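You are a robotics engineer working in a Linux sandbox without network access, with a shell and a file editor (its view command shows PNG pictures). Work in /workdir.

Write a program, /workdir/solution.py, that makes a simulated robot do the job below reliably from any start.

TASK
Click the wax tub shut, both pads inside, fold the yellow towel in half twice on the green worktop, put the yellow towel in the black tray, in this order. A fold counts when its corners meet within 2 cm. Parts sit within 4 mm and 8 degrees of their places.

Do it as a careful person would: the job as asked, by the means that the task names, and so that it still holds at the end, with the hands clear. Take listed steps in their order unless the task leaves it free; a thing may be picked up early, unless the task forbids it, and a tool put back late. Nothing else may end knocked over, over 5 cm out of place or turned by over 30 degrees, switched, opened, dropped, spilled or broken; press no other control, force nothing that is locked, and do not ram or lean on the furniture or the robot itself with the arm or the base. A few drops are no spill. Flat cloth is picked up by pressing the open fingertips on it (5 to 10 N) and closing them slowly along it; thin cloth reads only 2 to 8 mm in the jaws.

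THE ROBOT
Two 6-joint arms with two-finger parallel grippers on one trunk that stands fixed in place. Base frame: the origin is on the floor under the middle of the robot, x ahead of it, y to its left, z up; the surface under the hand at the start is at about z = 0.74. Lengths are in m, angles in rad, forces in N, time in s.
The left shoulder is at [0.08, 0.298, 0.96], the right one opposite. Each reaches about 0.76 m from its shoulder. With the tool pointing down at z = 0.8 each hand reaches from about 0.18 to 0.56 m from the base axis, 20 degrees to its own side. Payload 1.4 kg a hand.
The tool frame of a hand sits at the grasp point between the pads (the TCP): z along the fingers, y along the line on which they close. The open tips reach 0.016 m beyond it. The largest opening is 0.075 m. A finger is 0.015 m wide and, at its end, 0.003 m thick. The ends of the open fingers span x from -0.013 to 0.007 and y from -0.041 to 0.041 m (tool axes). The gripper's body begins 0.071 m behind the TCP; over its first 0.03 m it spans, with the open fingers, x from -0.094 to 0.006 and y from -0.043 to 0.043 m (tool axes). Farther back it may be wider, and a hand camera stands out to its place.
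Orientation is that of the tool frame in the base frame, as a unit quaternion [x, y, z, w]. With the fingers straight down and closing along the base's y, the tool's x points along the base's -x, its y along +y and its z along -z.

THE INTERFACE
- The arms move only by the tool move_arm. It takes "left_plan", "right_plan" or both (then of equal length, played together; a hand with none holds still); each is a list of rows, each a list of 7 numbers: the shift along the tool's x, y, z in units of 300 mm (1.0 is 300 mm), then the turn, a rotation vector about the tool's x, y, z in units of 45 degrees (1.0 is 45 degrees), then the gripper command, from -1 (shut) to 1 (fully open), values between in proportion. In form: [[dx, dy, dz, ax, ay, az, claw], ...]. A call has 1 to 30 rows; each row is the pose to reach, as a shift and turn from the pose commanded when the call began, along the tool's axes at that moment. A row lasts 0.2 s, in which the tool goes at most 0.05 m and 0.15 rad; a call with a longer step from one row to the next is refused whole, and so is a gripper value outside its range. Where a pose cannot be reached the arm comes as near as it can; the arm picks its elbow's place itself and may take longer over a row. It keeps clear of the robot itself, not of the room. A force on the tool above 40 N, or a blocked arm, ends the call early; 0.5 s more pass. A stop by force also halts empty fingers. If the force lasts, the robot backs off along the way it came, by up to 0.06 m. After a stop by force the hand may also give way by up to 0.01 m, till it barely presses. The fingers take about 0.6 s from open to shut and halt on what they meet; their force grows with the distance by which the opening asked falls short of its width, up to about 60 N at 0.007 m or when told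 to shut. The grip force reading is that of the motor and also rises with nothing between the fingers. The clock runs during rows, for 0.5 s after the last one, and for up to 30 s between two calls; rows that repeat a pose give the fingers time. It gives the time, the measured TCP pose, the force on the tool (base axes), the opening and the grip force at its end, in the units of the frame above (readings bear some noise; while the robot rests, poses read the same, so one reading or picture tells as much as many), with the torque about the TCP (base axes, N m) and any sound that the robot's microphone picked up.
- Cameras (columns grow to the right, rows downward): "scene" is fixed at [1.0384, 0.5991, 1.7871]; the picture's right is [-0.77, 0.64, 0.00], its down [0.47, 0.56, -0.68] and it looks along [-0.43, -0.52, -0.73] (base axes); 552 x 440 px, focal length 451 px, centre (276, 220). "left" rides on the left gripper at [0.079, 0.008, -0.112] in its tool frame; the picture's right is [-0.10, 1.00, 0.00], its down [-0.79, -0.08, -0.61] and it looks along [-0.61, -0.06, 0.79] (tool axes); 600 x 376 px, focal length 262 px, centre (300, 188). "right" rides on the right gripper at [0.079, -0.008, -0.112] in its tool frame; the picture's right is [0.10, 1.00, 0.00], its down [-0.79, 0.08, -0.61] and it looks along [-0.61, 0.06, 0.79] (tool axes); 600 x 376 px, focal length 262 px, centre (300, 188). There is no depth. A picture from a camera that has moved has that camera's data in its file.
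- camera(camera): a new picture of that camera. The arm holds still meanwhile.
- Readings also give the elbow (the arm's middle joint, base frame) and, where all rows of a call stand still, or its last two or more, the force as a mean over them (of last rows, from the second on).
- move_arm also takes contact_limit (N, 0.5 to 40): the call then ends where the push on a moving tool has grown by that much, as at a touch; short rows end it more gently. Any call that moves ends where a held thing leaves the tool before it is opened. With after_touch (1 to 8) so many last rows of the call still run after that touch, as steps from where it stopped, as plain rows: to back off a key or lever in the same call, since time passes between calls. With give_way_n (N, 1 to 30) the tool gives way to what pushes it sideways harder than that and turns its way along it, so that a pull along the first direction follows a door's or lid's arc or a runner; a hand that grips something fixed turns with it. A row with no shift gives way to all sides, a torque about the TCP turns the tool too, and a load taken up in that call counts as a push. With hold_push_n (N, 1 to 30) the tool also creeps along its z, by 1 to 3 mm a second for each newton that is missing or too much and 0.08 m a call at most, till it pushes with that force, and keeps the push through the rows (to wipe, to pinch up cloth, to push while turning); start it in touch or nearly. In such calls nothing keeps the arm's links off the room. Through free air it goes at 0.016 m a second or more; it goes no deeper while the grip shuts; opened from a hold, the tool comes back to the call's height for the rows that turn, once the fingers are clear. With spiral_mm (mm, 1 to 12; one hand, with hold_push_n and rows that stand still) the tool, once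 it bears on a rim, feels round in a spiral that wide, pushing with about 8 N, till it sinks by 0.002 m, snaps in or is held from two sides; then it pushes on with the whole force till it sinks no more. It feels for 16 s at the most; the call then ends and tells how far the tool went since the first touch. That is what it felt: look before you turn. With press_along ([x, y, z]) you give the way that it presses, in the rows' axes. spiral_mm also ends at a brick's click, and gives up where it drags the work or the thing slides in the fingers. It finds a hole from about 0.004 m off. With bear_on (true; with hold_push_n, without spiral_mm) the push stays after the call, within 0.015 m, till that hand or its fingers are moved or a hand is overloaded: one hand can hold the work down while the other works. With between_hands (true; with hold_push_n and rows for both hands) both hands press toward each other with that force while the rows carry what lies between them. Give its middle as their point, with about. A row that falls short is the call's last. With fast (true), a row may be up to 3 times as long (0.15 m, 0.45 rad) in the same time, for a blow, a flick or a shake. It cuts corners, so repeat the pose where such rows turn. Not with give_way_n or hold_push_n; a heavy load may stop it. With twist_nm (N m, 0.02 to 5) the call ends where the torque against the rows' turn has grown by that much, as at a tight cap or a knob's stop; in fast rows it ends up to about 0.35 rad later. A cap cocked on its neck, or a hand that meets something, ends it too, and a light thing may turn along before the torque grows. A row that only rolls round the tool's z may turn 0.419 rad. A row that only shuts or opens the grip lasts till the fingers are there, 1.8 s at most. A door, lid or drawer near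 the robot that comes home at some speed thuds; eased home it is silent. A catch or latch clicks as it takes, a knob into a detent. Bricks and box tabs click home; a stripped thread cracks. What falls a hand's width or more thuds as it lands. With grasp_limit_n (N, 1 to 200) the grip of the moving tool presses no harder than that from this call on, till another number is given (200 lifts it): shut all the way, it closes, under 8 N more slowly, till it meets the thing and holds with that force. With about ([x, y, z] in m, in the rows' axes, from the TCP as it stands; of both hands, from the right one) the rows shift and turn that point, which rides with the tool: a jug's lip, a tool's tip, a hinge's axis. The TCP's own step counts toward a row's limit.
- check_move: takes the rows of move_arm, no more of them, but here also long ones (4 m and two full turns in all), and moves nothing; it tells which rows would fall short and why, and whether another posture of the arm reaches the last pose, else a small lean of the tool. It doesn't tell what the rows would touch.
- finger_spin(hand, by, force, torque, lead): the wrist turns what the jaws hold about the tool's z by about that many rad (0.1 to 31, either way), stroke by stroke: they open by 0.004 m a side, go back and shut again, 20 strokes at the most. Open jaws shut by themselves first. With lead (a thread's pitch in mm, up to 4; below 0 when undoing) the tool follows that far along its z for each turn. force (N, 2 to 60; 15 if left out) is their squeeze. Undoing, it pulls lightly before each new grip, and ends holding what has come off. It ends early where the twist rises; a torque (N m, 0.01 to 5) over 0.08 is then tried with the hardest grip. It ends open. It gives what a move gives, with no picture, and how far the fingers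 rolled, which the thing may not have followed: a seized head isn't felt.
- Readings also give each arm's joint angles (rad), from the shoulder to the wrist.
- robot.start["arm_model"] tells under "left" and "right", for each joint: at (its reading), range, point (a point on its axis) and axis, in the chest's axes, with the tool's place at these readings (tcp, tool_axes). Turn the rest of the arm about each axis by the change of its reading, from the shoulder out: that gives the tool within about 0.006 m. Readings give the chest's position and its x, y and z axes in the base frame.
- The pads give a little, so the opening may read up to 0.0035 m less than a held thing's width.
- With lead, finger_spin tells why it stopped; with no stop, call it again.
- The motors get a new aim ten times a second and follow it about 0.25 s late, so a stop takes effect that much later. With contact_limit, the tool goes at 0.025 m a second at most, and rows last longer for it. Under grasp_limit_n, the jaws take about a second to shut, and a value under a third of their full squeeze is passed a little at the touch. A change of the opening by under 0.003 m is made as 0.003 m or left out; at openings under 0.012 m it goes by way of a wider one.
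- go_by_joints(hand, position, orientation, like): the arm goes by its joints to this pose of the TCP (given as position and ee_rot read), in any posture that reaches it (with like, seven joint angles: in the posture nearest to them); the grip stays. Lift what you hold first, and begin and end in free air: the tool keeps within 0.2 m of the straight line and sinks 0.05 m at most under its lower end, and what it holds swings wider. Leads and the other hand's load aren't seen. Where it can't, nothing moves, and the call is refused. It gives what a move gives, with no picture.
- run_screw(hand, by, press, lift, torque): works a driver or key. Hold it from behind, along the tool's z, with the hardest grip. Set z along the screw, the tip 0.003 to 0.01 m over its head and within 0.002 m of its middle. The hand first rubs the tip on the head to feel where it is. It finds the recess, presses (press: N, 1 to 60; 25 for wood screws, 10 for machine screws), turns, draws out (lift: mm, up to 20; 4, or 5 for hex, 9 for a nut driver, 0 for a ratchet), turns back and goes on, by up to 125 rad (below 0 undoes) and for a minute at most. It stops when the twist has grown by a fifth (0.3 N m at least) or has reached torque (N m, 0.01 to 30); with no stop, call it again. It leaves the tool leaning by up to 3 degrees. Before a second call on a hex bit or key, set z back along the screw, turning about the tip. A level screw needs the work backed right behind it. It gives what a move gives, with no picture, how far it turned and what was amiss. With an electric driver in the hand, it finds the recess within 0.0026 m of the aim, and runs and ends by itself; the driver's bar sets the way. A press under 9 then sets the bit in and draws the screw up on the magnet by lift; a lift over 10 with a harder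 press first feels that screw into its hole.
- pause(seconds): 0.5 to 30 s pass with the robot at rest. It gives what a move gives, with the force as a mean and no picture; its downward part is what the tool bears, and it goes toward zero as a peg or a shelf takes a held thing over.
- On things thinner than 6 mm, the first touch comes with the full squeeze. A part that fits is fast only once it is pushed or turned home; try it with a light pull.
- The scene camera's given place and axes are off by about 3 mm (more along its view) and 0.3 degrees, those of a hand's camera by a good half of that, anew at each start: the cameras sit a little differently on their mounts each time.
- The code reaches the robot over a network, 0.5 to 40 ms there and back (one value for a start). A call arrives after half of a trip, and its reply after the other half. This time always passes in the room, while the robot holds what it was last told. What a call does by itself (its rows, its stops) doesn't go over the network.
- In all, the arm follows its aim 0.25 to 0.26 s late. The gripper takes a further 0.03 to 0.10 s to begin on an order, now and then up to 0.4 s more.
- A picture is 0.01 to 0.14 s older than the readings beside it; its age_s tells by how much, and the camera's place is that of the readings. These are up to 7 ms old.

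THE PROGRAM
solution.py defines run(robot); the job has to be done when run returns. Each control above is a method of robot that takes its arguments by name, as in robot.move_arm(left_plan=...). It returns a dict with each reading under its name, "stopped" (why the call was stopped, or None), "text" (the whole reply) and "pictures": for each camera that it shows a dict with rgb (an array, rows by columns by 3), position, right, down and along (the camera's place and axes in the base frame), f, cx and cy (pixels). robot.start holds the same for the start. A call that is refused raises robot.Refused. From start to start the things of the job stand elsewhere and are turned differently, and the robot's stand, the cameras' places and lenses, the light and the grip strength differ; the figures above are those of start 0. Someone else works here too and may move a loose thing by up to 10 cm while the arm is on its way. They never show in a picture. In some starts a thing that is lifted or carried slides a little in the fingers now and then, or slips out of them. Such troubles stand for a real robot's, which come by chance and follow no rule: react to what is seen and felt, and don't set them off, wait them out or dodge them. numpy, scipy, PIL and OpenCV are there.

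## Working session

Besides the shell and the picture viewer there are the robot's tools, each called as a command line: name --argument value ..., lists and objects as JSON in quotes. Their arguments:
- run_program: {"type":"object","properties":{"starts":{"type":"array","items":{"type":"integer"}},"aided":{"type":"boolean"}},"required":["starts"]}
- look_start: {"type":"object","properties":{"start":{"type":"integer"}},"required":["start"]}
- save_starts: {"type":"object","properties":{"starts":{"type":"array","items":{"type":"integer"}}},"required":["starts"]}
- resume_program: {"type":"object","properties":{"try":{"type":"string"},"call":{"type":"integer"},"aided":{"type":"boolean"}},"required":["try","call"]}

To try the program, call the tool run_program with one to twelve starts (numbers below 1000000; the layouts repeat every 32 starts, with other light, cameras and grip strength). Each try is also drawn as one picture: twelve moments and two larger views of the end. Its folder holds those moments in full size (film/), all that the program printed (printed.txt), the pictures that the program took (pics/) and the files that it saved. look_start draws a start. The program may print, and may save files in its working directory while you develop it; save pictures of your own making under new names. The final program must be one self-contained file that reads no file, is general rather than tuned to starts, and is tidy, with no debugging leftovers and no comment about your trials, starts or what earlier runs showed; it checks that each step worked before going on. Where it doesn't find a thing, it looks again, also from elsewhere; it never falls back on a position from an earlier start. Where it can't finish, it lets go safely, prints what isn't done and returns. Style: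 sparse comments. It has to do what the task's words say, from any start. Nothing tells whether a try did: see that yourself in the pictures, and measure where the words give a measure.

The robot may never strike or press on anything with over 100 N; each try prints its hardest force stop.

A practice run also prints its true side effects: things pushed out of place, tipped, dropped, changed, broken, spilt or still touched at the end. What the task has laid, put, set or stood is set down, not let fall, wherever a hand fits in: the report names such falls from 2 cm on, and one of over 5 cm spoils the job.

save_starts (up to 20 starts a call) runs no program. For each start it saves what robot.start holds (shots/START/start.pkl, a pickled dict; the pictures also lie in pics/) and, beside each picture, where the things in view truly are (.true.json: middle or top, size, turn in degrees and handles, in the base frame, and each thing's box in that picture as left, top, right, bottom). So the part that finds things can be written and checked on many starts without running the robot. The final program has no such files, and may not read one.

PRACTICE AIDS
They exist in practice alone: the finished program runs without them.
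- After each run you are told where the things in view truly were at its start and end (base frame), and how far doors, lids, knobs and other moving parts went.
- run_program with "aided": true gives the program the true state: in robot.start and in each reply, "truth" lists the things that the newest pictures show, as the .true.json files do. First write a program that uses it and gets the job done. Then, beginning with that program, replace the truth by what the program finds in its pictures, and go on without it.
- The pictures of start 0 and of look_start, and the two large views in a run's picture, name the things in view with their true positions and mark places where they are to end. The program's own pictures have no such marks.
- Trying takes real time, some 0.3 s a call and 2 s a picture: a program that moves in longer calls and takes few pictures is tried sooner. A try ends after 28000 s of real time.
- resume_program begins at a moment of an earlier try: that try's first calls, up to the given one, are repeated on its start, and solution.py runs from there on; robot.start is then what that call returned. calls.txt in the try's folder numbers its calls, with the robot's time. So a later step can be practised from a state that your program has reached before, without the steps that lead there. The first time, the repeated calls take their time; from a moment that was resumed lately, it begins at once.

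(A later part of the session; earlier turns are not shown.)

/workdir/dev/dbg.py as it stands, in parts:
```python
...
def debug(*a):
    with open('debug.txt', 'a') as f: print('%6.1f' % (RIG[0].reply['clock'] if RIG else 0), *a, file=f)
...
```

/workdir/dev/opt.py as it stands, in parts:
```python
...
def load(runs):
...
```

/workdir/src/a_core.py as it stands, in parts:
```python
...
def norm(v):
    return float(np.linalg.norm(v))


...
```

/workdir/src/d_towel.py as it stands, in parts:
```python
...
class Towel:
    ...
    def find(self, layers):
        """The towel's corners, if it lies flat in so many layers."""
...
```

```bash
cd /workdir && cat > dev/t23.py <<'E'
exec(open('/workdir/dev/lib.py').read())
import re
for r in sys.argv[1:]:
    d=glob.glob('/workdir/runs/%s*'%r)[0]; T=open(d+'/debug.txt').read(); t0=float(re.findall(r'(\S+) MARK first',T)[0])
    print(r)
    for l in pickle.load(open(d+'/log.pkl','rb')):
        if l[0]=='move' and t0-12<l[1]['clock']<t0+45:
            m=l[1]; print('  %.1f w %.1f g %.1f | w %.1f g %.1f'%(m['clock'],m['left_grip_width']*1e3,m['left_grip_force'],m['right_grip_width']*1e3,m['right_grip_force']),[x[:150] for x in m['text'].split('\n') if not x.startswith(('left_','right_','clock','chest','left joints','right joints','stopped','stops so far'))])
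E
python3 dev/t23.py 115_start371 115_start355 | cut -c1-260; for f in runs/*/debug.txt; do sed -n '/MARK first/,/MARK second/p' $f | grep -m1 "lift |" | sed -E "s#.*l tip.*w ([0-9.]+) g ([0-9]+) \| r tip.*w ([0-9.]+) g ([0-9]+).*#$(echo $f | cut -d/ -f2) \1 \2 \3 \4#"; done | awk '$3<25||$5<25'
```

```text
115_start371
  170.3 w 57.8 g 40.4 | w 0.0 g 44.0 []
  171.2 w 57.8 g 40.8 | w 0.0 g 44.3 []
  172.3 w 57.8 g 40.8 | w 0.0 g 44.0 []
  173.4 w 57.8 g 40.1 | w 0.0 g 43.8 []
  174.3 w 57.8 g 40.5 | w 0.0 g 43.6 []
  175.5 w 57.8 g 40.2 | w 0.0 g 44.2 []
  176.5 w 57.8 g 40.7 | w 0.0 g 44.4 ['heard: snap']
  177.4 w 57.8 g 40.4 | w 0.0 g 43.2 []
  178.3 w 74.9 g 0.1 | w 0.0 g 43.5 []
  179.8 w 74.9 g 0.0 | w 0.0 g 43.7 []
  180.8 w 74.9 g 0.1 | w 0.0 g 43.5 []
  182.0 w 74.9 g 0.0 | w 0.0 g 43.6 []
  184.2 w 74.9 g 0.1 | w 0.0 g 44.2 []
  188.1 w 36.0 g 0.0 | w 36.0 g 0.2 []
  189.3 w 36.0 g 0.1 | w 36.0 g 0.1 []
  190.5 w 36.0 g 0.1 | w 36.0 g 0.0 []
  191.7 w 36.0 g 0.1 | w 36.0 g 0.1 []
  192.9 w 36.0 g 0.0 | w 36.0 g 0.2 []
  194.3 w 36.0 g 0.0 | w 36.0 g 0.2 []
  195.8 w 35.8 g 0.0 | w 36.0 g 0.1 []
  196.7 w 36.0 g 0.0 | w 36.0 g 0.1 []
  205.3 w 5.5 g 6.9 | w 5.3 g 7.0 []
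  211.1 w 5.5 g 7.4 | w 5.3 g 7.4 []
  212.6 w 5.5 g 7.3 | w 5.5 g 7.2 []
  213.8 w 5.5 g 7.4 | w 5.5 g 6.8 []
  216.6 w 5.5 g 7.3 | w 5.5 g 7.2 []
  218.1 w 5.5 g 7.0 | w 5.5 g 7.2 []
  221.5 w 5.5 g 6.5 | w 5.5 g 6.9 []
  222.7 w 5.5 g 7.5 | w 5.5 g 7.0 []
  224.2 w 35.5 g 0.1 | w 34.6 g 0.0 []
  225.9 w 35.5 g 0.1 | w 34.6 g 0.0 []
115_start355
  161.8 w 57.4 g 41.7 | w 0.0 g 39.3 []
  163.1 w 57.4 g 41.2 | w 0.0 g 38.4 []
  164.2 w 57.4 g 41.0 | w 0.0 g 39.3 []
  165.4 w 57.4 g 41.7 | w 0.0 g 39.1 []
  166.4 w 57.4 g 41.8 | w 0.0 g 38.9 []
  167.3 w 57.4 g 40.8 | w 0.0 g 39.1 ['heard: snap']
  168.3 w 57.4 g 40.8 | w 0.0 g 38.7 []
  169.2 w 74.6 g 0.0 | w 0.0 g 39.3 []
  170.7 w 74.6 g 0.2 | w 0.0 g 39.1 []
  171.7 w 74.6 g 0.0 | w 0.0 g 38.6 []
  172.9 w 74.6 g 0.1 | w 0.0 g 38.9 []
  175.4 w 74.6 g 0.0 | w 0.0 g 38.7 []
  179.5 w 36.3 g 0.0 | w 36.0 g 0.1 []
  180.7 w 36.3 g 0.0 | w 36.0 g 0.1 []
  181.9 w 36.3 g 0.0 | w 36.0 g 0.1 []
  183.1 w 36.3 g 0.0 | w 36.0 g 0.1 []
  184.4 w 36.3 g 0.1 | w 36.0 g 0.0 []
  185.6 w 36.3 g 0.0 | w 36.0 g 0.1 []
  187.3 w 36.0 g 0.1 | w 35.6 g 0.1 []
  188.3 w 36.3 g 0.0 | w 36.0 g 0.0 []
  201.0 w 3.6 g 52.0 | w 3.3 g 52.5 []
  201.9 w 3.3 g 52.5 | w 3.3 g 52.1 []
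  203.5 w 3.3 g 51.7 | w 3.3 g 52.2 []
  204.7 w 3.3 g 52.0 | w 3.3 g 51.9 []
  207.1 w 3.3 g 52.0 | w 3.3 g 52.2 []
  208.7 w 3.3 g 51.5 | w 3.3 g 52.0 []
  212.1 w 3.3 g 52.5 | w 3.3 g 51.5 []
  213.3 w 3.3 g 51.7 | w 3.3 g 52.3 []
  214.6 w 35.0 g 0.1 | w 35.3 g 0.0 []
  216.1 w 35.0 g 0.2 | w 35.3 g 0.1 []
  217.7 w 35.0 g 0.1 | w 35.3 g 0.0 []
035_start11 3.6 54 4.2 16
035_start26 4.1 14 4.3 12
035_start27 4.4 10 3.6 54
035_start3 4.6 17 3.9 9
036_start134 4.6 17 2.5 58
036_start136 4.0 51 3.7 12
038_start140 4.9 12 3.9 7
038_start143 3.8 55 3.5 9
038_start144 5.0 13 3.4 52
038_start145 4.9 6 4.6 7
038_start149 4.2 52 4.2 11
038_start150 3.8 58 4.9 8
039_start137 5.0 14 4.4 8
039_start145 4.7 8 2.9 55
039_start150 4.9 15 4.6 11
039_start155 4.4 12 4.4 6
039_start156 4.1 52 4.1 8
046_start137 5.0 13 2.9 51
046_start141 4.0 55 4.3 8
046_start151 3.6 53 3.6 10
046_start152 4.8 18 2.4 59
046_start153 3.8 59 3.6 15
058_start162 4.6 14 3.8 50
058_start164 3.9 56 3.4 10
058_start165 3.8 60 3.6 10
058_start167 5.1 14 4.4 6
058_start170 3.8 51 3.8 24
058_start171 4.1 54 3.1 16
059_start165 3.8 60 3.2 18
059_start172 3.0 58 3.6 14
059_start174 3.9 59 3.0 15
059_start175 5.5 8 2.3 55
059_start176 5.0 14 3.7 52
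059_start177 4.8 8 5.0 12
059_start178 3.6 58 3.6 10
060_start172 4.2 35 3.8 11
060_start173 4.0 20 4.2 20
060_start175 4.7 16 2.3 55
060_start182 4.8 15 4.4 14
060_start183 5.6 8 3.6 53
060_start185 5.3 8 5.3 8
071_start172 4.9 10 4.7 7
071_start175 3.9 35 4.3 5
071_start186 4.0 37 5.0 10
071_start190 3.8 51 4.9 6
071_start191 5.5 6 2.4 52
071_start192 3.1 60 3.9 7
071_start193 4.3 18 2.6 54
071_start194 4.0 50 4.3 12
074_start198 4.0 58 3.5 7
074_start199 4.0 52 4.0 8
074_start200 3.9 51 5.0 12
074_start201 5.3 8 2.5 51
074_start202 4.3 37 3.1 17
074_start203 5.0 11 2.6 54
074_start204 4.9 14 4.6 14
074_start224 3.2 60 3.6 16
074_start225 4.6 17 4.2 14
075_start205 4.1 56 3.6 11
075_start206 4.8 16 2.9 21
075_start208 4.2 14 2.9 52
075_start209 4.5 9 4.5 16
075_start210 3.1 58 3.1 22
075_start211 3.4 58 3.9 9
075_start213 5.0 10 2.5 51
075_start216 3.8 17 2.6 59
075_start231 3.9 52 4.8 8
095_start215 4.8 15 4.2 18
095_start218 5.3 8 4.3 8
095_start236 3.8 39 5.3 7
095_start242 4.0 57 3.2 22
095_start243 3.2 58 3.6 20
095_start244 4.2 12 3.1 53
095_start257 4.4 9 4.4 5
095_start263 4.0 52 5.0 8
098_start222 3.4 51 3.8 19
098_start223 4.9 6 3.1 18
098_start227 4.0 52 4.0 16
098_start250 4.0 15 4.1 11
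098_start269 4.1 56 4.6 6
098_start289 3.9 54 4.1 12
098_start295 4.3 12 3.4 8
102_start269 4.8 18 2.9 56
102_start289 3.9 54 3.9 14
102_start295 4.2 13 3.7 7
103_start218 4.6 10 4.3 11
103_start220 4.0 52 3.3 11
103_start236 4.2 16 4.6 9
103_start250 5.3 11 4.0 11
103_start257 4.4 12 2.7 54
103_start269 3.8 56 4.3 11
104_start218 4.3 16 3.6 51
104_start243 4.6 8 4.5 9
104_start257 4.1 17 2.7 54
104_start289 3.9 54 3.7 10
104_start295 4.2 14 3.6 9
105_start300 4.4 13 4.4 6
105_start303 4.6 35 4.3 12
105_start305 3.6 55 4.8 15
105_start306 4.4 16 2.4 58
105_start307 4.5 8 4.5 18
105_start308 4.0 33 3.7 12
106_start312 3.0 44 4.0 6
106_start313 3.8 59 3.8 16
106_start314 4.1 51 2.9 22
106_start315 4.0 54 4.0 9
106_start316 5.1 12 4.6 7
106_start318 4.2 14 2.4 51
106_start320 5.3 9 2.5 60
106_start321 3.9 20 3.9 6
108_start324 3.6 56 5.5 6
108_start326 3.9 58 3.9 8
108_start327 4.2 52 3.6 7
108_start328 5.7 7 3.4 15
108_start329 4.1 51 4.1 17
108_start331 3.5 54 3.5 16
108_start332 4.1 17 4.4 19
109_start340 3.1 54 3.9 8
109_start341 4.9 14 4.6 14
109_start342 3.6 57 4.0 6
109_start343 4.5 17 3.6 10
109_start344 4.7 15 3.4 59
115_start356 3.5 56 3.3 12
115_start358 4.6 14 4.6 19
115_start371 5.5 7 5.5 7
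115_start378 4.8 6 4.8 5
115_start382 4.9 8 4.1 17
115_start386 4.0 17 2.7 50
120_start404 5.5 7 3.1 24
120_start405 5.0 15 2.5 51
120_start407 3.3 53 3.3 13
120_start409 4.0 20 3.7 59
120_start411 3.9 54 4.3 14
```

```bash
cd /workdir && cat > dev/t24.py <<'E'
import sys,glob,re,numpy as np
np.set_printoptions(precision=1,suppress=True,linewidth=220)
num=lambda s: np.array(s.split(),float)
R=[]
for d in sorted(sum([glob.glob('/workdir/runs/%s_*'%a) for a in sys.argv[1].split(',')],[])):
    T=open(d+'/debug.txt').read()
    if 'TOWEL FOLD2' not in T or d.endswith('115_start376'): continue
    t1=T[T.find('MARK first'):T.find('MARK second')]; t2=T[T.find('MARK second'):T.find('MARK stow')]; t3=T[T.find('MARK stow'):]
    F1=np.array(eval(re.findall(r'TOWEL FOLD1 (\[\[.*\]\])',t1)[-1]),float)[:,:2]; l=F1[3]-F1[2]; l/=np.linalg.norm(l); ax=np.array([[l[1],-l[0]],l])
    wl,gl,wr,gr=map(float,re.findall(r'lift \| l.* w (\S+) g (\S+) \| r.* w (\S+) g (\S+)',t1)[-1])
    w2,g2=map(float,re.findall(r'lift \| r.* w (\S+) g (\S+)',t2)[-1]); w3,g3=map(float,re.findall(r'lift \| r.* w (\S+) g (\S+)',t3)[0])
    R.append([int(d.split('/')[-1][:3].replace('119','120')),wl,gl,wr,gr,*(F1[0]-F1[3])@ax.T,*(F1[1]-F1[2])@ax.T,w2,g2,w3,g3])
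R=np.array(R)
for r in set(R[:,0]): R[R[:,0]==r,5:9]-=np.median(R[R[:,0]==r,5:9],0)
for n,w,g,e,y in (('left',1,2,5,6),('right',3,4,7,8)):
    for name,m in (('g<10',R[:,g]<10),('10-25',(R[:,g]>=10)&(R[:,g]<25)),('high w>=3',(R[:,g]>=25)&(R[:,w]>=3)),('high w<3',(R[:,g]>=25)&(R[:,w]<3))):
        print(n,name,m.sum(),'x %.1f sd %.1f  y %.1f sd %.1f'%(R[m,e].mean(),R[m,e].std(),R[m,y].mean(),R[m,y].std()))
print('second',np.sort(R[:,10]).astype(int)[:20],'third',np.sort(R[:,12]).astype(int)[:20])
E
python3 dev/t24.py 103,104,105,106,108,109,115,119,120 2>/dev/null
```

```text
left g<10 8 x -3.4 sd 3.3  y 1.4 sd 2.3
left 10-25 20 x -0.1 sd 3.1  y 0.5 sd 2.3
left high w>=3 60 x 0.2 sd 3.1  y 0.1 sd 2.5
left high w<3 0 x nan sd nan  y nan sd nan
right g<10 15 x 3.1 sd 6.0  y 0.9 sd 2.4
right 10-25 23 x -1.0 sd 4.4  y -0.2 sd 3.2
right high w>=3 24 x -1.5 sd 3.4  y -1.7 sd 2.6
right high w<3 26 x 1.1 sd 5.0  y 1.3 sd 2.7
second [16 18 18 19 20 20 20 22 22 23 24 24 24 24 25 26 26 26 27 27] third [33 33 35 39 39 39 42 42 42 42 42 42 42 42 43 43 43 43 43 44]
```

```bash
cd /workdir && grep -n "" runs/120_start404/calls.txt | sed -n 28,48p | cut -c1-150; sed -n '/MARK first/,/MARK second/p' runs/120_start404/debug.txt | grep -E "pressed|shut|lift \|" | cut -c1-200
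```

```text
28:28 25.8 s camera
29:29 27.2 s move_arm
30:30 28.3 s move_arm
31:31 29.5 s move_arm
32:32 31.2 s move_arm
33:33 32.2 s move_arm
34:34 36.4 s move_arm
35:35 42.2 s move_arm
36:36 43.5 s move_arm
37:37 44.8 s pause
38:38 44.8 s camera
39:39 44.8 s camera
40:40 47.2 s move_arm
41:41 48.0 s go_by_joints
42:42 48.7 s go_by_joints
43:43 50.3 s move_arm
44:44 50.3 s camera
45:45 50.4 s camera
46:46 54.0 s move_arm
47:47 55.2 s pause
48:48 55.2 s camera
  32.2 pressed | l tip [270.4 114.3 745.1] F [-1.1 -0.1  9.6] w 35.9 g 0 | r tip [ 300.7 -205.2  743. ] F [-0.7  0.4 10.2] w 35.9 g 0
  42.2 shut | l tip [276.7 114.8 745.8] F [-0.1 -0.1  3.3] w 5.5 g 7 | r tip [ 306.1 -205.8  745. ] F [-0.7 -0.5  2.1] w 3.1 g 24
  43.5 lift | l tip [276.3 115.8 777.5] F [-0.7 -0.4 -2.8] w 5.5 g 7 | r tip [ 306.8 -205.9  779. ] F [-0.7  0.3 -1.9] w 3.1 g 24
```

```bash
cd /workdir && awk '$1>=32 && $1<=50' runs/120_start404/debug.txt | cut -c1-300 | grep -v TOWEL; python3 - <<'E'
import pickle
for l in pickle.load(open('/workdir/runs/120_start404/log.pkl','rb')):
    if l[0]=='move' and 36<l[1]['clock']<48: print(l[1]['clock'],l[1]['stopped'],'|',l[1]['text'][:900].replace('\n',' / ')); print()
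E
```

```text
  32.2 pressed | l tip [270.4 114.3 745.1] F [-1.1 -0.1  9.6] w 35.9 g 0 | r tip [ 300.7 -205.2  743. ] F [-0.7  0.4 10.2] w 35.9 g 0
  36.4 STOP stopped in row 7 (left hand): the held thing left the tool; the commanded pose is now the measured one
  42.2 shut | l tip [276.7 114.8 745.8] F [-0.1 -0.1  3.3] w 5.5 g 7 | r tip [ 306.1 -205.8  745. ] F [-0.7 -0.5  2.1] w 3.1 g 24
  43.5 lift | l tip [276.3 115.8 777.5] F [-0.7 -0.4 -2.8] w 5.5 g 7 | r tip [ 306.8 -205.9  779. ] F [-0.7  0.3 -1.9] w 3.1 g 24
  44.8 shifts [ 0.  99.3]
  48.0 anchored [ 1.5  4.2 -7.9]
  48.7 anchored [-0.7 -3.3 -6.6]
36.4 stopped in row 7 (left hand): the held thing left the tool; the commanded pose is now the measured one | clock: 36.4 / left_position: [0.2818, 0.1058, 0.7607] / left_ee_rot: [0.67, 0.742, 0.024, 0.014] / left_contact_force: [-0.6, -0.1, 4.7] / left_mean force: [0.89, 0.12, 9.33] / left_ft_torque: [-0.05, -0.01, -0.02] / left_grip_width: 0.0055 / left_grip_force: 7.1 / left_joint angles: [0.836, 0.531, 0.0, 2.117, 0.471, 1.621, -0.634] / left_elbow: [0.1629, 0.1861, 1.188] / right_position: [0.3038, -0.2026, 0.7575] / right_ee_rot: [0.739, -0.673, 0.001, 0.015] / right_contact_force: [-0.3, 0.3, 5.0] / right_mean force: [0.46, 0.51, 11.88] / right_ft_torque: [0.07, -0.06, 0.04] / right_grip_width: 0.0094 / right_grip_force: 13.6 / right_joint angles: [0.539, 0.443, 0.0, 2.293, 0.433, 1.581, -1.126] / right_elbow: [0.1741, -0.2322, 1.198] / left joints allow a turn about the tool's z of: [1.396, -2.793] / right joints allow a turn about the tool's z of: [3.316, -0.873] / chest position: [-0.0001, -0.0002, 0.96] / chest axes: [[1.0, 0.0

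42.2 None | clock: 42.2 / left_position: [0.282, 0.1058, 0.7612] / left_ee_rot: [0.67, 0.742, 0.025, 0.014] / left_contact_force: [-1.6, 0.4, 1.8] / left_mean force: [-0.07, -0.1, 3.27] / left_ft_torque: [0.01, -0.07, -0.01] / left_grip_width: 0.0055 / left_grip_force: 7.4 / left_joint angles: [0.836, 0.531, 0.0, 2.115, 0.473, 1.621, -0.634] / left_elbow: [0.1629, 0.1861, 1.188] / right_position: [0.3073, -0.2025, 0.7595] / right_ee_rot: [0.74, -0.672, 0.008, 0.012] / right_contact_force: [-0.5, -0.6, 2.6] / right_mean force: [-0.7, -0.52, 2.14] / right_ft_torque: [0.03, -0.02, 0.01] / right_grip_width: 0.0031 / right_grip_force: 24.3 / right_joint angles: [0.539, 0.44, 0.0, 2.288, 0.431, 1.593, -1.127] / right_elbow: [0.1741, -0.2318, 1.199] / left joints allow a turn about the tool's z of: [1.396, -2.793] / right joints allow a turn about the tool's z of: [3.316, -0.873] / chest position: [0.0, -0.0002, 0.96] / chest axes: [[1.0, 0.0, 0.0],

43.5 None | clock: 43.5 / left_position: [0.2818, 0.1073, 0.7935] / left_ee_rot: [0.67, 0.742, 0.025, 0.012] / left_contact_force: [-0.7, -0.4, -2.8] / left_ft_torque: [-0.01, -0.06, 0.0] / left_grip_width: 0.0055 / left_grip_force: 6.7 / left_joint angles: [0.834, 0.44, 0.0, 2.089, 0.593, 1.623, -0.635] / left_elbow: [0.1491, 0.202, 1.1989] / right_position: [0.3077, -0.2031, 0.7936] / right_ee_rot: [0.74, -0.672, 0.008, 0.014] / right_contact_force: [-0.7, 0.3, -1.9] / right_ft_torque: [0.03, -0.01, 0.02] / right_grip_width: 0.0031 / right_grip_force: 24.3 / right_joint angles: [0.538, 0.335, 0.0, 2.253, 0.576, 1.595, -1.129] / right_elbow: [0.1519, -0.245, 1.2089] / left joints allow a turn about the tool's z of: [1.396, -2.793] / right joints allow a turn about the tool's z of: [3.316, -0.873] / chest position: [0.0, -0.0002, 0.96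] / chest axes: [[1.0, 0.0, 0.0], [0.0, 1.0, 0.0], [0.0, 0.0, 1.0]]

44.8 None | clock: 44.8 / left_position: [0.2816, 0.1075, 0.7937] / left_ee_rot: [0.67, 0.742, 0.025, 0.012] / left_contact_force: [0.1, -0.5, -2.5] / left_mean force: [-0.05, 0.11, -2.11] / left_ft_torque: [0.0, -0.04, -0.01] / left_grip_width: 0.0055 / left_grip_force: 7.1 / left_joint angles: [0.834, 0.44, 0.0, 2.089, 0.595, 1.623, -0.635] / left_elbow: [0.1491, 0.202, 1.1989] / right_position: [0.3087, -0.203, 0.7946] / right_ee_rot: [0.74, -0.673, 0.008, 0.013] / right_contact_force: [0.0, -0.2, -1.8] / right_mean force: [-0.03, 0.16, -1.76] / right_ft_torque: [-0.03, 0.03, 0.05] / right_grip_width: 0.0031 / right_grip_force: 24.7 / right_joint angles: [0.536, 0.332, 0.0, 2.251, 0.578, 1.593, -1.129] / right_elbow: [0.1511, -0.2462, 1.21] / chest position: [0.0, -0.0002, 0.96] / chest axes: [[1.0, 0.0, 0.0], [0.0, 1.0, 0.0], [0.0, 0.0, 1.0]]

47.2 None | clock: 47.2 / left_position: [0.2336, 0.105, 0.9233] / left_ee_rot: [0.668, 0.744, 0.008, 0.008] / left_contact_force: [1.2, 1.1, -2.4] / left_ft_torque: [-0.02, -0.07, -0.04] / left_grip_width: 0.0055 / left_grip_force: 7.2 / left_joint angles: [0.941, 0.112, 0.0, 1.934, 1.084, 1.59, -0.524] / left_elbow: [0.0889, 0.26, 1.222] / right_position: [0.2646, -0.2087, 0.9229] / right_ee_rot: [0.74, -0.673, -0.009, 0.007] / right_contact_force: [0.5, -0.9, -2.2] / right_ft_torque: [0.02, -0.07, 0.03] / right_grip_width: 0.0031 / right_grip_force: 24.4 / right_joint angles: [0.583, -0.072, 0.0, 2.122, 1.108, 1.557, -1.082] / right_elbow: [0.061, -0.2991, 1.2231] / left joints allow a turn about the tool's z of: [1.571, -2.793] / right joints allow a turn about the tool's z of: [3.316, -0.873] / chest position: [0.0, -0.0002, 0.96] / chest axes: [[1.0, 0.0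, 0.0], [0.0, 1.0, 0.0], [0.0, 0.0, 1.0]]
```

```bash
cd /workdir && cat > solution.py <<'E'
def run(robot):
    def go(tag, widths, **o):
        rows = [[0, 0, 0, 0, 0, 0, 2 * w / 75 - 1] for w in widths]
        r = robot.move_arm(left_plan=rows, right_plan=rows, **o)
        print(tag, r["clock"], r["left_grip_width"], r["left_grip_force"], r["right_grip_width"], r["right_grip_force"], r["stopped"])
    go("shut", [0])
    go("shut again", [0, 0])
    go("shut 200", [0, 0], grasp_limit_n=200)
    go("shut 60", [0, 0], grasp_limit_n=60)
    go("4 then 0", [4, 0, 0], grasp_limit_n=200)
    go("7 then 0", [7, 0, 0])
    go("13 then 0", [13, 0, 0])
E
```

```text
(no output)
```

resume_program --try "runs/120_start404" --call 34 --aided true

```text
start 404: the program ran to its end; ended at 54 s after 7 calls; force stops 0; side effects: wax towel is still touched; picture: runs/121_start404/film.png
truly, at the start (base frame, m): wax tub middle [0.352, 0.288, 0.772], turned -43.0 degrees; wax pad middle [0.306, 0.179, 0.748], turned -144.0 degrees; wax pad middle [0.528, 0.341, 0.748], turned 2.0 degrees; tub lid middle [0.339, 0.379, 0.747], turned -93.0 degrees; yellow towel middle [0.458, -0.028, 0.744], its own corners [[0.264, 0.123, 0.744], [0.298, -0.219, 0.743], [0.653, -0.187, 0.745], [0.616, 0.167, 0.744]], 97% lying open; green worktop top [0.552, -0.05, 0.74], turned -90.0 degrees; black tray top [0.41, -0.4, 0.744], turned -90.0 degrees; black tray middle [0.41, -0.4, 0.76], turned -90.0 degrees
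truly, at the end (base frame, m): wax tub middle [0.352, 0.288, 0.772], turned -43.0 degrees; wax pad middle [0.306, 0.179, 0.748], turned -144.0 degrees; wax pad middle [0.528, 0.341, 0.748], turned 2.0 degrees; tub lid middle [0.339, 0.379, 0.747], turned -93.0 degrees; yellow towel middle [0.452, -0.032, 0.743], its own corners [[0.282, 0.125, 0.743], [0.309, -0.212, 0.743], [0.637, -0.194, 0.745], [0.611, 0.164, 0.743]], 97% lying open; green worktop top [0.552, -0.05, 0.74], turned -90.0 degrees; black tray top [0.41, -0.4, 0.744], turned -90.0 degrees; black tray middle [0.41, -0.4, 0.76], turned -90.0 degrees
shut 42.0 0.0055 6.8 0.0031 24.7 None
shut again 42.9 0.0055 7.2 0.0031 24.3 None
shut 200 43.8 0.0055 7.1 0.0031 23.3 None
shut 60 44.8 0.0055 6.7 0.0031 24.6 None
4 then 0 46.5 0.0039 52.4 0.0023 53.2 None
7 then 0 48.5 0.0039 52.8 0.0027 48.1 None
13 then 0 54.4 0.0051 14.8 0.0039 13.5 None
```

```bash
cd /workdir && cat > dev/t25.py <<'E'
import sys,glob,re,numpy as np
np.set_printoptions(precision=1,suppress=True,linewidth=220)
A=[];B=[]
for d in sorted(sum([glob.glob('/workdir/runs/%s_*'%a) for a in sys.argv[1].split(',')],[])):
    T=open(d+'/debug.txt').read()
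    if 'TOWEL STOWED' not in T: continue
    t2=T[T.find('MARK second'):T.find('MARK stow')]; t3=T[T.find('MARK stow'):]
    co=np.array(eval(re.findall(r'find (\[\[.*\]\])',t3)[0])); l=co[0]+co[3]-co[1]-co[2]; l/=np.linalg.norm(l); ax=np.array([[l[1],-l[0]],l])
    g=lambda tag,t,i=-1: np.array(eval(re.findall(r'TOWEL %s (\[\[.*\]\])'%tag,t)[i]),float)[:,:2]
    F=g('FOLD2',t2); e=(F-F[3])@ax.T; S=g('STOWED',t3); s=S-S[3]-e
    w,f=map(float,re.findall(r'lift \| r.* w (\S+) g (\S+)',t2)[-1]); A.append([w,f,'STOP' in t2[:t2.rfind('lift |')],*e[1:3].T.ravel(),e[1,1]-e[2,1]])
    L=re.findall(r'lift \| r.* w (\S+) g (\S+)',t3)
    if len(L)==1: B.append([*map(float,L[0]),'STOP' in t3[:t3.rfind('lift |')],*s[:3,1],s[2,0]])
A=np.array(A);B=np.array(B)
for name,X,cuts in (('second: w g stop xB xC yB yC yB-yC',A,(0,22,28,40,70)),('stow: w g stop yA yB yC xC',B,(0,44,50,70))):
    print(name)
    for lo,hi in zip(cuts,cuts[1:]):
        m=(X[:,1]>=lo)&(X[:,1]<hi); print(lo,hi,m.sum(),X[m].mean(0),X[m].std(0))
print(np.sort(A[A[:,1]>40,0])); print(np.sort(A[A[:,1]<=40,0]))
E
python3 dev/t25.py 104,105,106,108,109,115,119,120
```

```text
second: w g stop xB xC yB yC yB-yC
0 22 5 [ 7.1 19.2  0.2 -6.7 -4.7  4.5 -2.1  6.6] [0.7 1.  0.4 3.8 5.7 3.8 4.  1.1]
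22 28 10 [ 6.9 24.6  0.1 -4.  -5.6  3.4 -2.1  5.5] [0.7 1.8 0.3 4.9 5.1 4.7 3.5 3.4]
28 40 34 [ 7.  34.3  0.2 -3.4 -5.2  3.7 -3.7  7.4] [1.2 3.5 0.4 3.8 5.  5.6 6.7 3.1]
40 70 28 [ 7.2 44.3  0.1 -3.9 -4.5  5.8 -4.1  9.9] [1.  3.2 0.3 5.1 4.6 5.3 5.6 3.1]
stow: w g stop yA yB yC xC
0 44 11 [13.6 40.4  0.  -1.4 -0.  -3.6  8. ] [1.  3.6 0.  3.6 3.4 3.3 2.8]
44 50 23 [13.3 46.6  0.1  0.7  2.2 -1.3  7. ] [0.7 1.6 0.3 1.6 1.7 2.8 2.1]
50 70 18 [12.6 53.7  0.1 -0.7  0.4 -3.9  8.1] [0.5 3.3 0.2 2.2 2.6 3.5 3.4]
[ 5.9  5.9  6.1  6.5  6.7  6.7  6.7  7.   7.   7.   7.   7.1  7.2  7.2  7.2  7.2  7.3  7.5  7.8  8.1  8.8  9.   9.2 10. ]
[ 5.9  5.9  5.9  5.9  6.   6.   6.   6.   6.1  6.1  6.1  6.1  6.1  6.1  6.2  6.3  6.3  6.3  6.3  6.3  6.4  6.5  6.6  6.6  6.6  6.7  6.7  6.7  6.7  6.7  7.   7.   7.   7.   7.3  7.3  7.4  7.5  7.6  7.6  7.6  7.6  7.7
  7.7  7.7  7.8  7.8  8.2  8.2  8.4  8.5 10.3 11.2]
```

```bash
cd /workdir && cat > dev/t26.py <<'E'
import sys,glob,re,numpy as np
np.set_printoptions(precision=0,suppress=True,linewidth=220)
def load(runs):
    out=[]
    for d in sorted(sum([glob.glob('/workdir/runs/%s_*'%a) for a in runs],[])):
        try: T=open(d+'/debug.txt').read()
        except: continue
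        if 'TOWEL STOWED' not in T or 'MARK stow' not in T or 'TOWEL FOLD2' not in T: continue
        t=T[T.find('MARK stow'):]
        co=np.array(eval(re.findall(r'find (\[\[.*\]\])',t)[0])); l=co[0]+co[3]-co[1]-co[2]; l/=np.linalg.norm(l); ax=np.array([[l[1],-l[0]],l])
        g=lambda tag: np.array(eval(re.findall(r'TOWEL %s (\[\[.*\]\])'%tag,T)[-1]),float)[:,:2]
        F,S=g('FOLD2'),g('STOWED'); w=[float(x) for x in re.findall(r'lift \|.* w (\S+) g',t)]; o=float(re.findall(r'pressed .* w (\S+) g',t)[0])
        out.append(dict(d=d[14:],F=(F-F[3])@ax.T,S=S-S[3]-(F-F[3])@ax.T,w=w,o=o,len=np.linalg.norm(co[0]+co[3]-co[1]-co[2])/2))
    return out
A=load('109,115,119,120'.split(',')); B=load('074,075,095,098,102,103,104,105,106,108,109,115'.split(','))
rng=np.random.default_rng(0); N=20000
F=np.array([a['F'] for a in A if np.linalg.norm(a['F'][0])<15]); F=F[rng.integers(len(F),size=N)]+rng.normal(0,1.2,(N,4,2))
sp=lambda X: np.linalg.norm(X[:,:,None]-X[:,None],axis=-1).max((1,2))
def p(sel,name):
    S=np.array([b['S'] for b in B if sel(b)]); X=S[rng.integers(len(S),size=N)]
    print(name,len(S),'y',S[:,:3,1].mean(0),S[:,:3,1].std(0),'xC %.1f'%S[:,2,0].mean(),' fail%',[round(100*(sp(F+X+np.array([[0,0],[0,dy],[0,dy],[0,0]]))>20).mean(),1) for dy in (0,2,4,6)])
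p(lambda b:b['o']<66 and len(b['w'])>1,'retried')
p(lambda b:b['o']<66 and len(b['w'])==1 and b['w'][0]<11.4,'thin kept')
p(lambda b:b['o']<66 and len(b['w'])==1 and 11.4<=b['w'][0]<12.5,'11.4-12.5')
p(lambda b:b['o']<66 and len(b['w'])==1 and 12.5<=b['w'][0]<13.5,'12.5-13.5')
p(lambda b:b['o']<66 and len(b['w'])==1 and 13.5<=b['w'][0],'>13.5')
p(lambda b:66<b['o']<72,'open 70'); p(lambda b:72<b['o'],'open 75'); p(lambda b:b['o']<66,'open 64 all')
for b in B:
    if b['o']<66 and b['w'][0]<11.4: print(b['d'],b['w'],'y',b['S'][:3,1],'x',b['S'][:3,0],'F y',b['F'][:3,1],'len %.0f'%b['len'])
X=np.array([[b['w'][0],*b['F'][:3].ravel(),b['len'],b['F'][1,1]-b['F'][2,1],b['F'][0,1]+b['F'][1,1]-b['F'][2,1]] for b in B if b['o']<66]); print(np.round(np.corrcoef(X.T)[0]*100))
E
python3 dev/t26.py
```

```text
retried 15 y [-2. -1. -7.] [4. 6. 5.] xC 6.6  fail% [np.float64(26.7), np.float64(24.7), np.float64(26.0), np.float64(30.2)]
thin kept 10 y [-5. -4. -8.] [4. 3. 5.] xC 6.6  fail% [np.float64(18.0), np.float64(14.8), np.float64(14.5), np.float64(17.2)]
11.4-12.5 16 y [-1. -0. -4.] [3. 2. 4.] xC 7.3  fail% [np.float64(7.8), np.float64(7.0), np.float64(8.7), np.float64(12.8)]
12.5-13.5 38 y [ 0.  2. -1.] [2. 2. 3.] xC 6.8  fail% [np.float64(5.1), np.float64(5.8), np.float64(8.9), np.float64(14.9)]
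>13.5 30 y [ 0.  2. -2.] [2. 2. 3.] xC 7.7  fail% [np.float64(6.5), np.float64(7.3), np.float64(10.3), np.float64(16.1)]
open 70 12 y [-1. -0. -3.] [2. 3. 5.] xC 10.5  fail% [np.float64(16.1), np.float64(15.2), np.float64(16.3), np.float64(20.3)]
open 75 12 y [ 2.  2. -3.] [2. 3. 5.] xC 9.6  fail% [np.float64(17.3), np.float64(17.0), np.float64(19.0), np.float64(23.8)]
open 64 all 109 y [-1.  1. -3.] [3. 4. 4.] xC 7.1  fail% [np.float64(10.3), np.float64(10.0), np.float64(12.1), np.float64(17.2)]
074_start195 [10.9] y [ -6.  -7. -13.] x [-1.  2. 11.] F y [6. 9. 1.] len 178
074_start199 [10.1] y [-5. -1. -5.] x [-4. -2.  4.] F y [ 9. 13.  9.] len 180
074_start204 [10.1] y [-7. -4. -3.] x [1. 4. 9.] F y [  2.   2. -13.] len 192
074_start224 [11.1] y [ 1.  2. -1.] x [ 0. -1.  5.] F y [-3. 14.  1.] len 193
075_start206 [11.3] y [-10.  -8. -13.] x [-3. -3. -0.] F y [ 1. 11.  2.] len 184
075_start231 [9.9] y [ 0.  1. -3.] x [-2. -4. -0.] F y [10. 26. 24.] len 186
102_start236 [10.3] y [ -4.  -5. -13.] x [ 5.  4. 11.] F y [  2.  -8. -13.] len 189
103_start236 [9.1, 9.5, 11.0] y [ -3.  -7. -14.] x [-2. -1.  3.] F y [ 5.  0. -7.] len 186
103_start269 [10.3] y [-10.  -8. -13.] x [-1.  5. 14.] F y [ 3. 10.  2.] len 202
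103_start289 [9.9] y [-7. -2. -6.] x [-1. -2.  3.] F y [  2.   0. -10.] len 179
103_start295 [11.2] y [ -5.  -4. -11.] x [-2. -4. 10.] F y [ 5. 10.  7.] len 178
104_start236 [9.1, 11.0] y [-2.  1. -3.] x [2. 3. 5.] F y [  2.  -4. -12.] len 186
104_start243 [11.1, 11.8] y [ 1.  3. -4.] x [ 2. -0.  7.] F y [ 2.  3. -3.] len 179
104_start295 [9.9, 12.2] y [-2.  7. -3.] x [3. 0. 9.] F y [3. 5. 4.] len 177
105_start303 [9.9, 13.0] y [1. 7. 3.] x [ 1. -4.  0.] F y [ 2. 11.  4.] len 186
105_start305 [10.0, 12.4] y [-3.  1. -5.] x [2. 2. 9.] F y [  2.  -1. -11.] len 178
105_start310 [10.9, 11.4] y [-10. -10. -14.] x [-1.  2.  4.] F y [ 6. 10.  3.] len 181
106_start317 [10.2, 11.5] y [-14. -12. -15.] x [-0.  5. 10.] F y [ 1. 11.  0.] len 187
106_start320 [9.2, 12.7] y [ 1.  7. -2.] x [ 1. -3.  2.] F y [-1. 10.  8.] len 180
106_start321 [10.1, 13.7] y [ 4.  4. -5.] x [ 1. -5.  9.] F y [ 2. 19. 15.] len 184
106_start323 [9.4, 11.2] y [-0. -1. -4.] x [-2. -5.  4.] F y [-2.  8. -7.] len 180
109_start342 [11.3, 12.0] y [-3. -3. -7.] x [ 2.  4. 10.] F y [0. 9. 0.] len 188
115_start358 [10.7, 13.0] y [ 3. -4. -7.] x [-2. -3.  8.] F y [ -2.  -1. -13.] len 180
115_start378 [10.6, 11.7] y [-4. -0. -5.] x [ 4.  2. 11.] F y [ 5.  4. -6.] len 183
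115_start386 [9.7, 13.0] y [  0.   0. -13.] x [-0. -1.  8.] F y [ 2. -5. -6.] len 188
[100.  -5. -11. -13. -11.  -5. -18.   0.  14.   7.]
```

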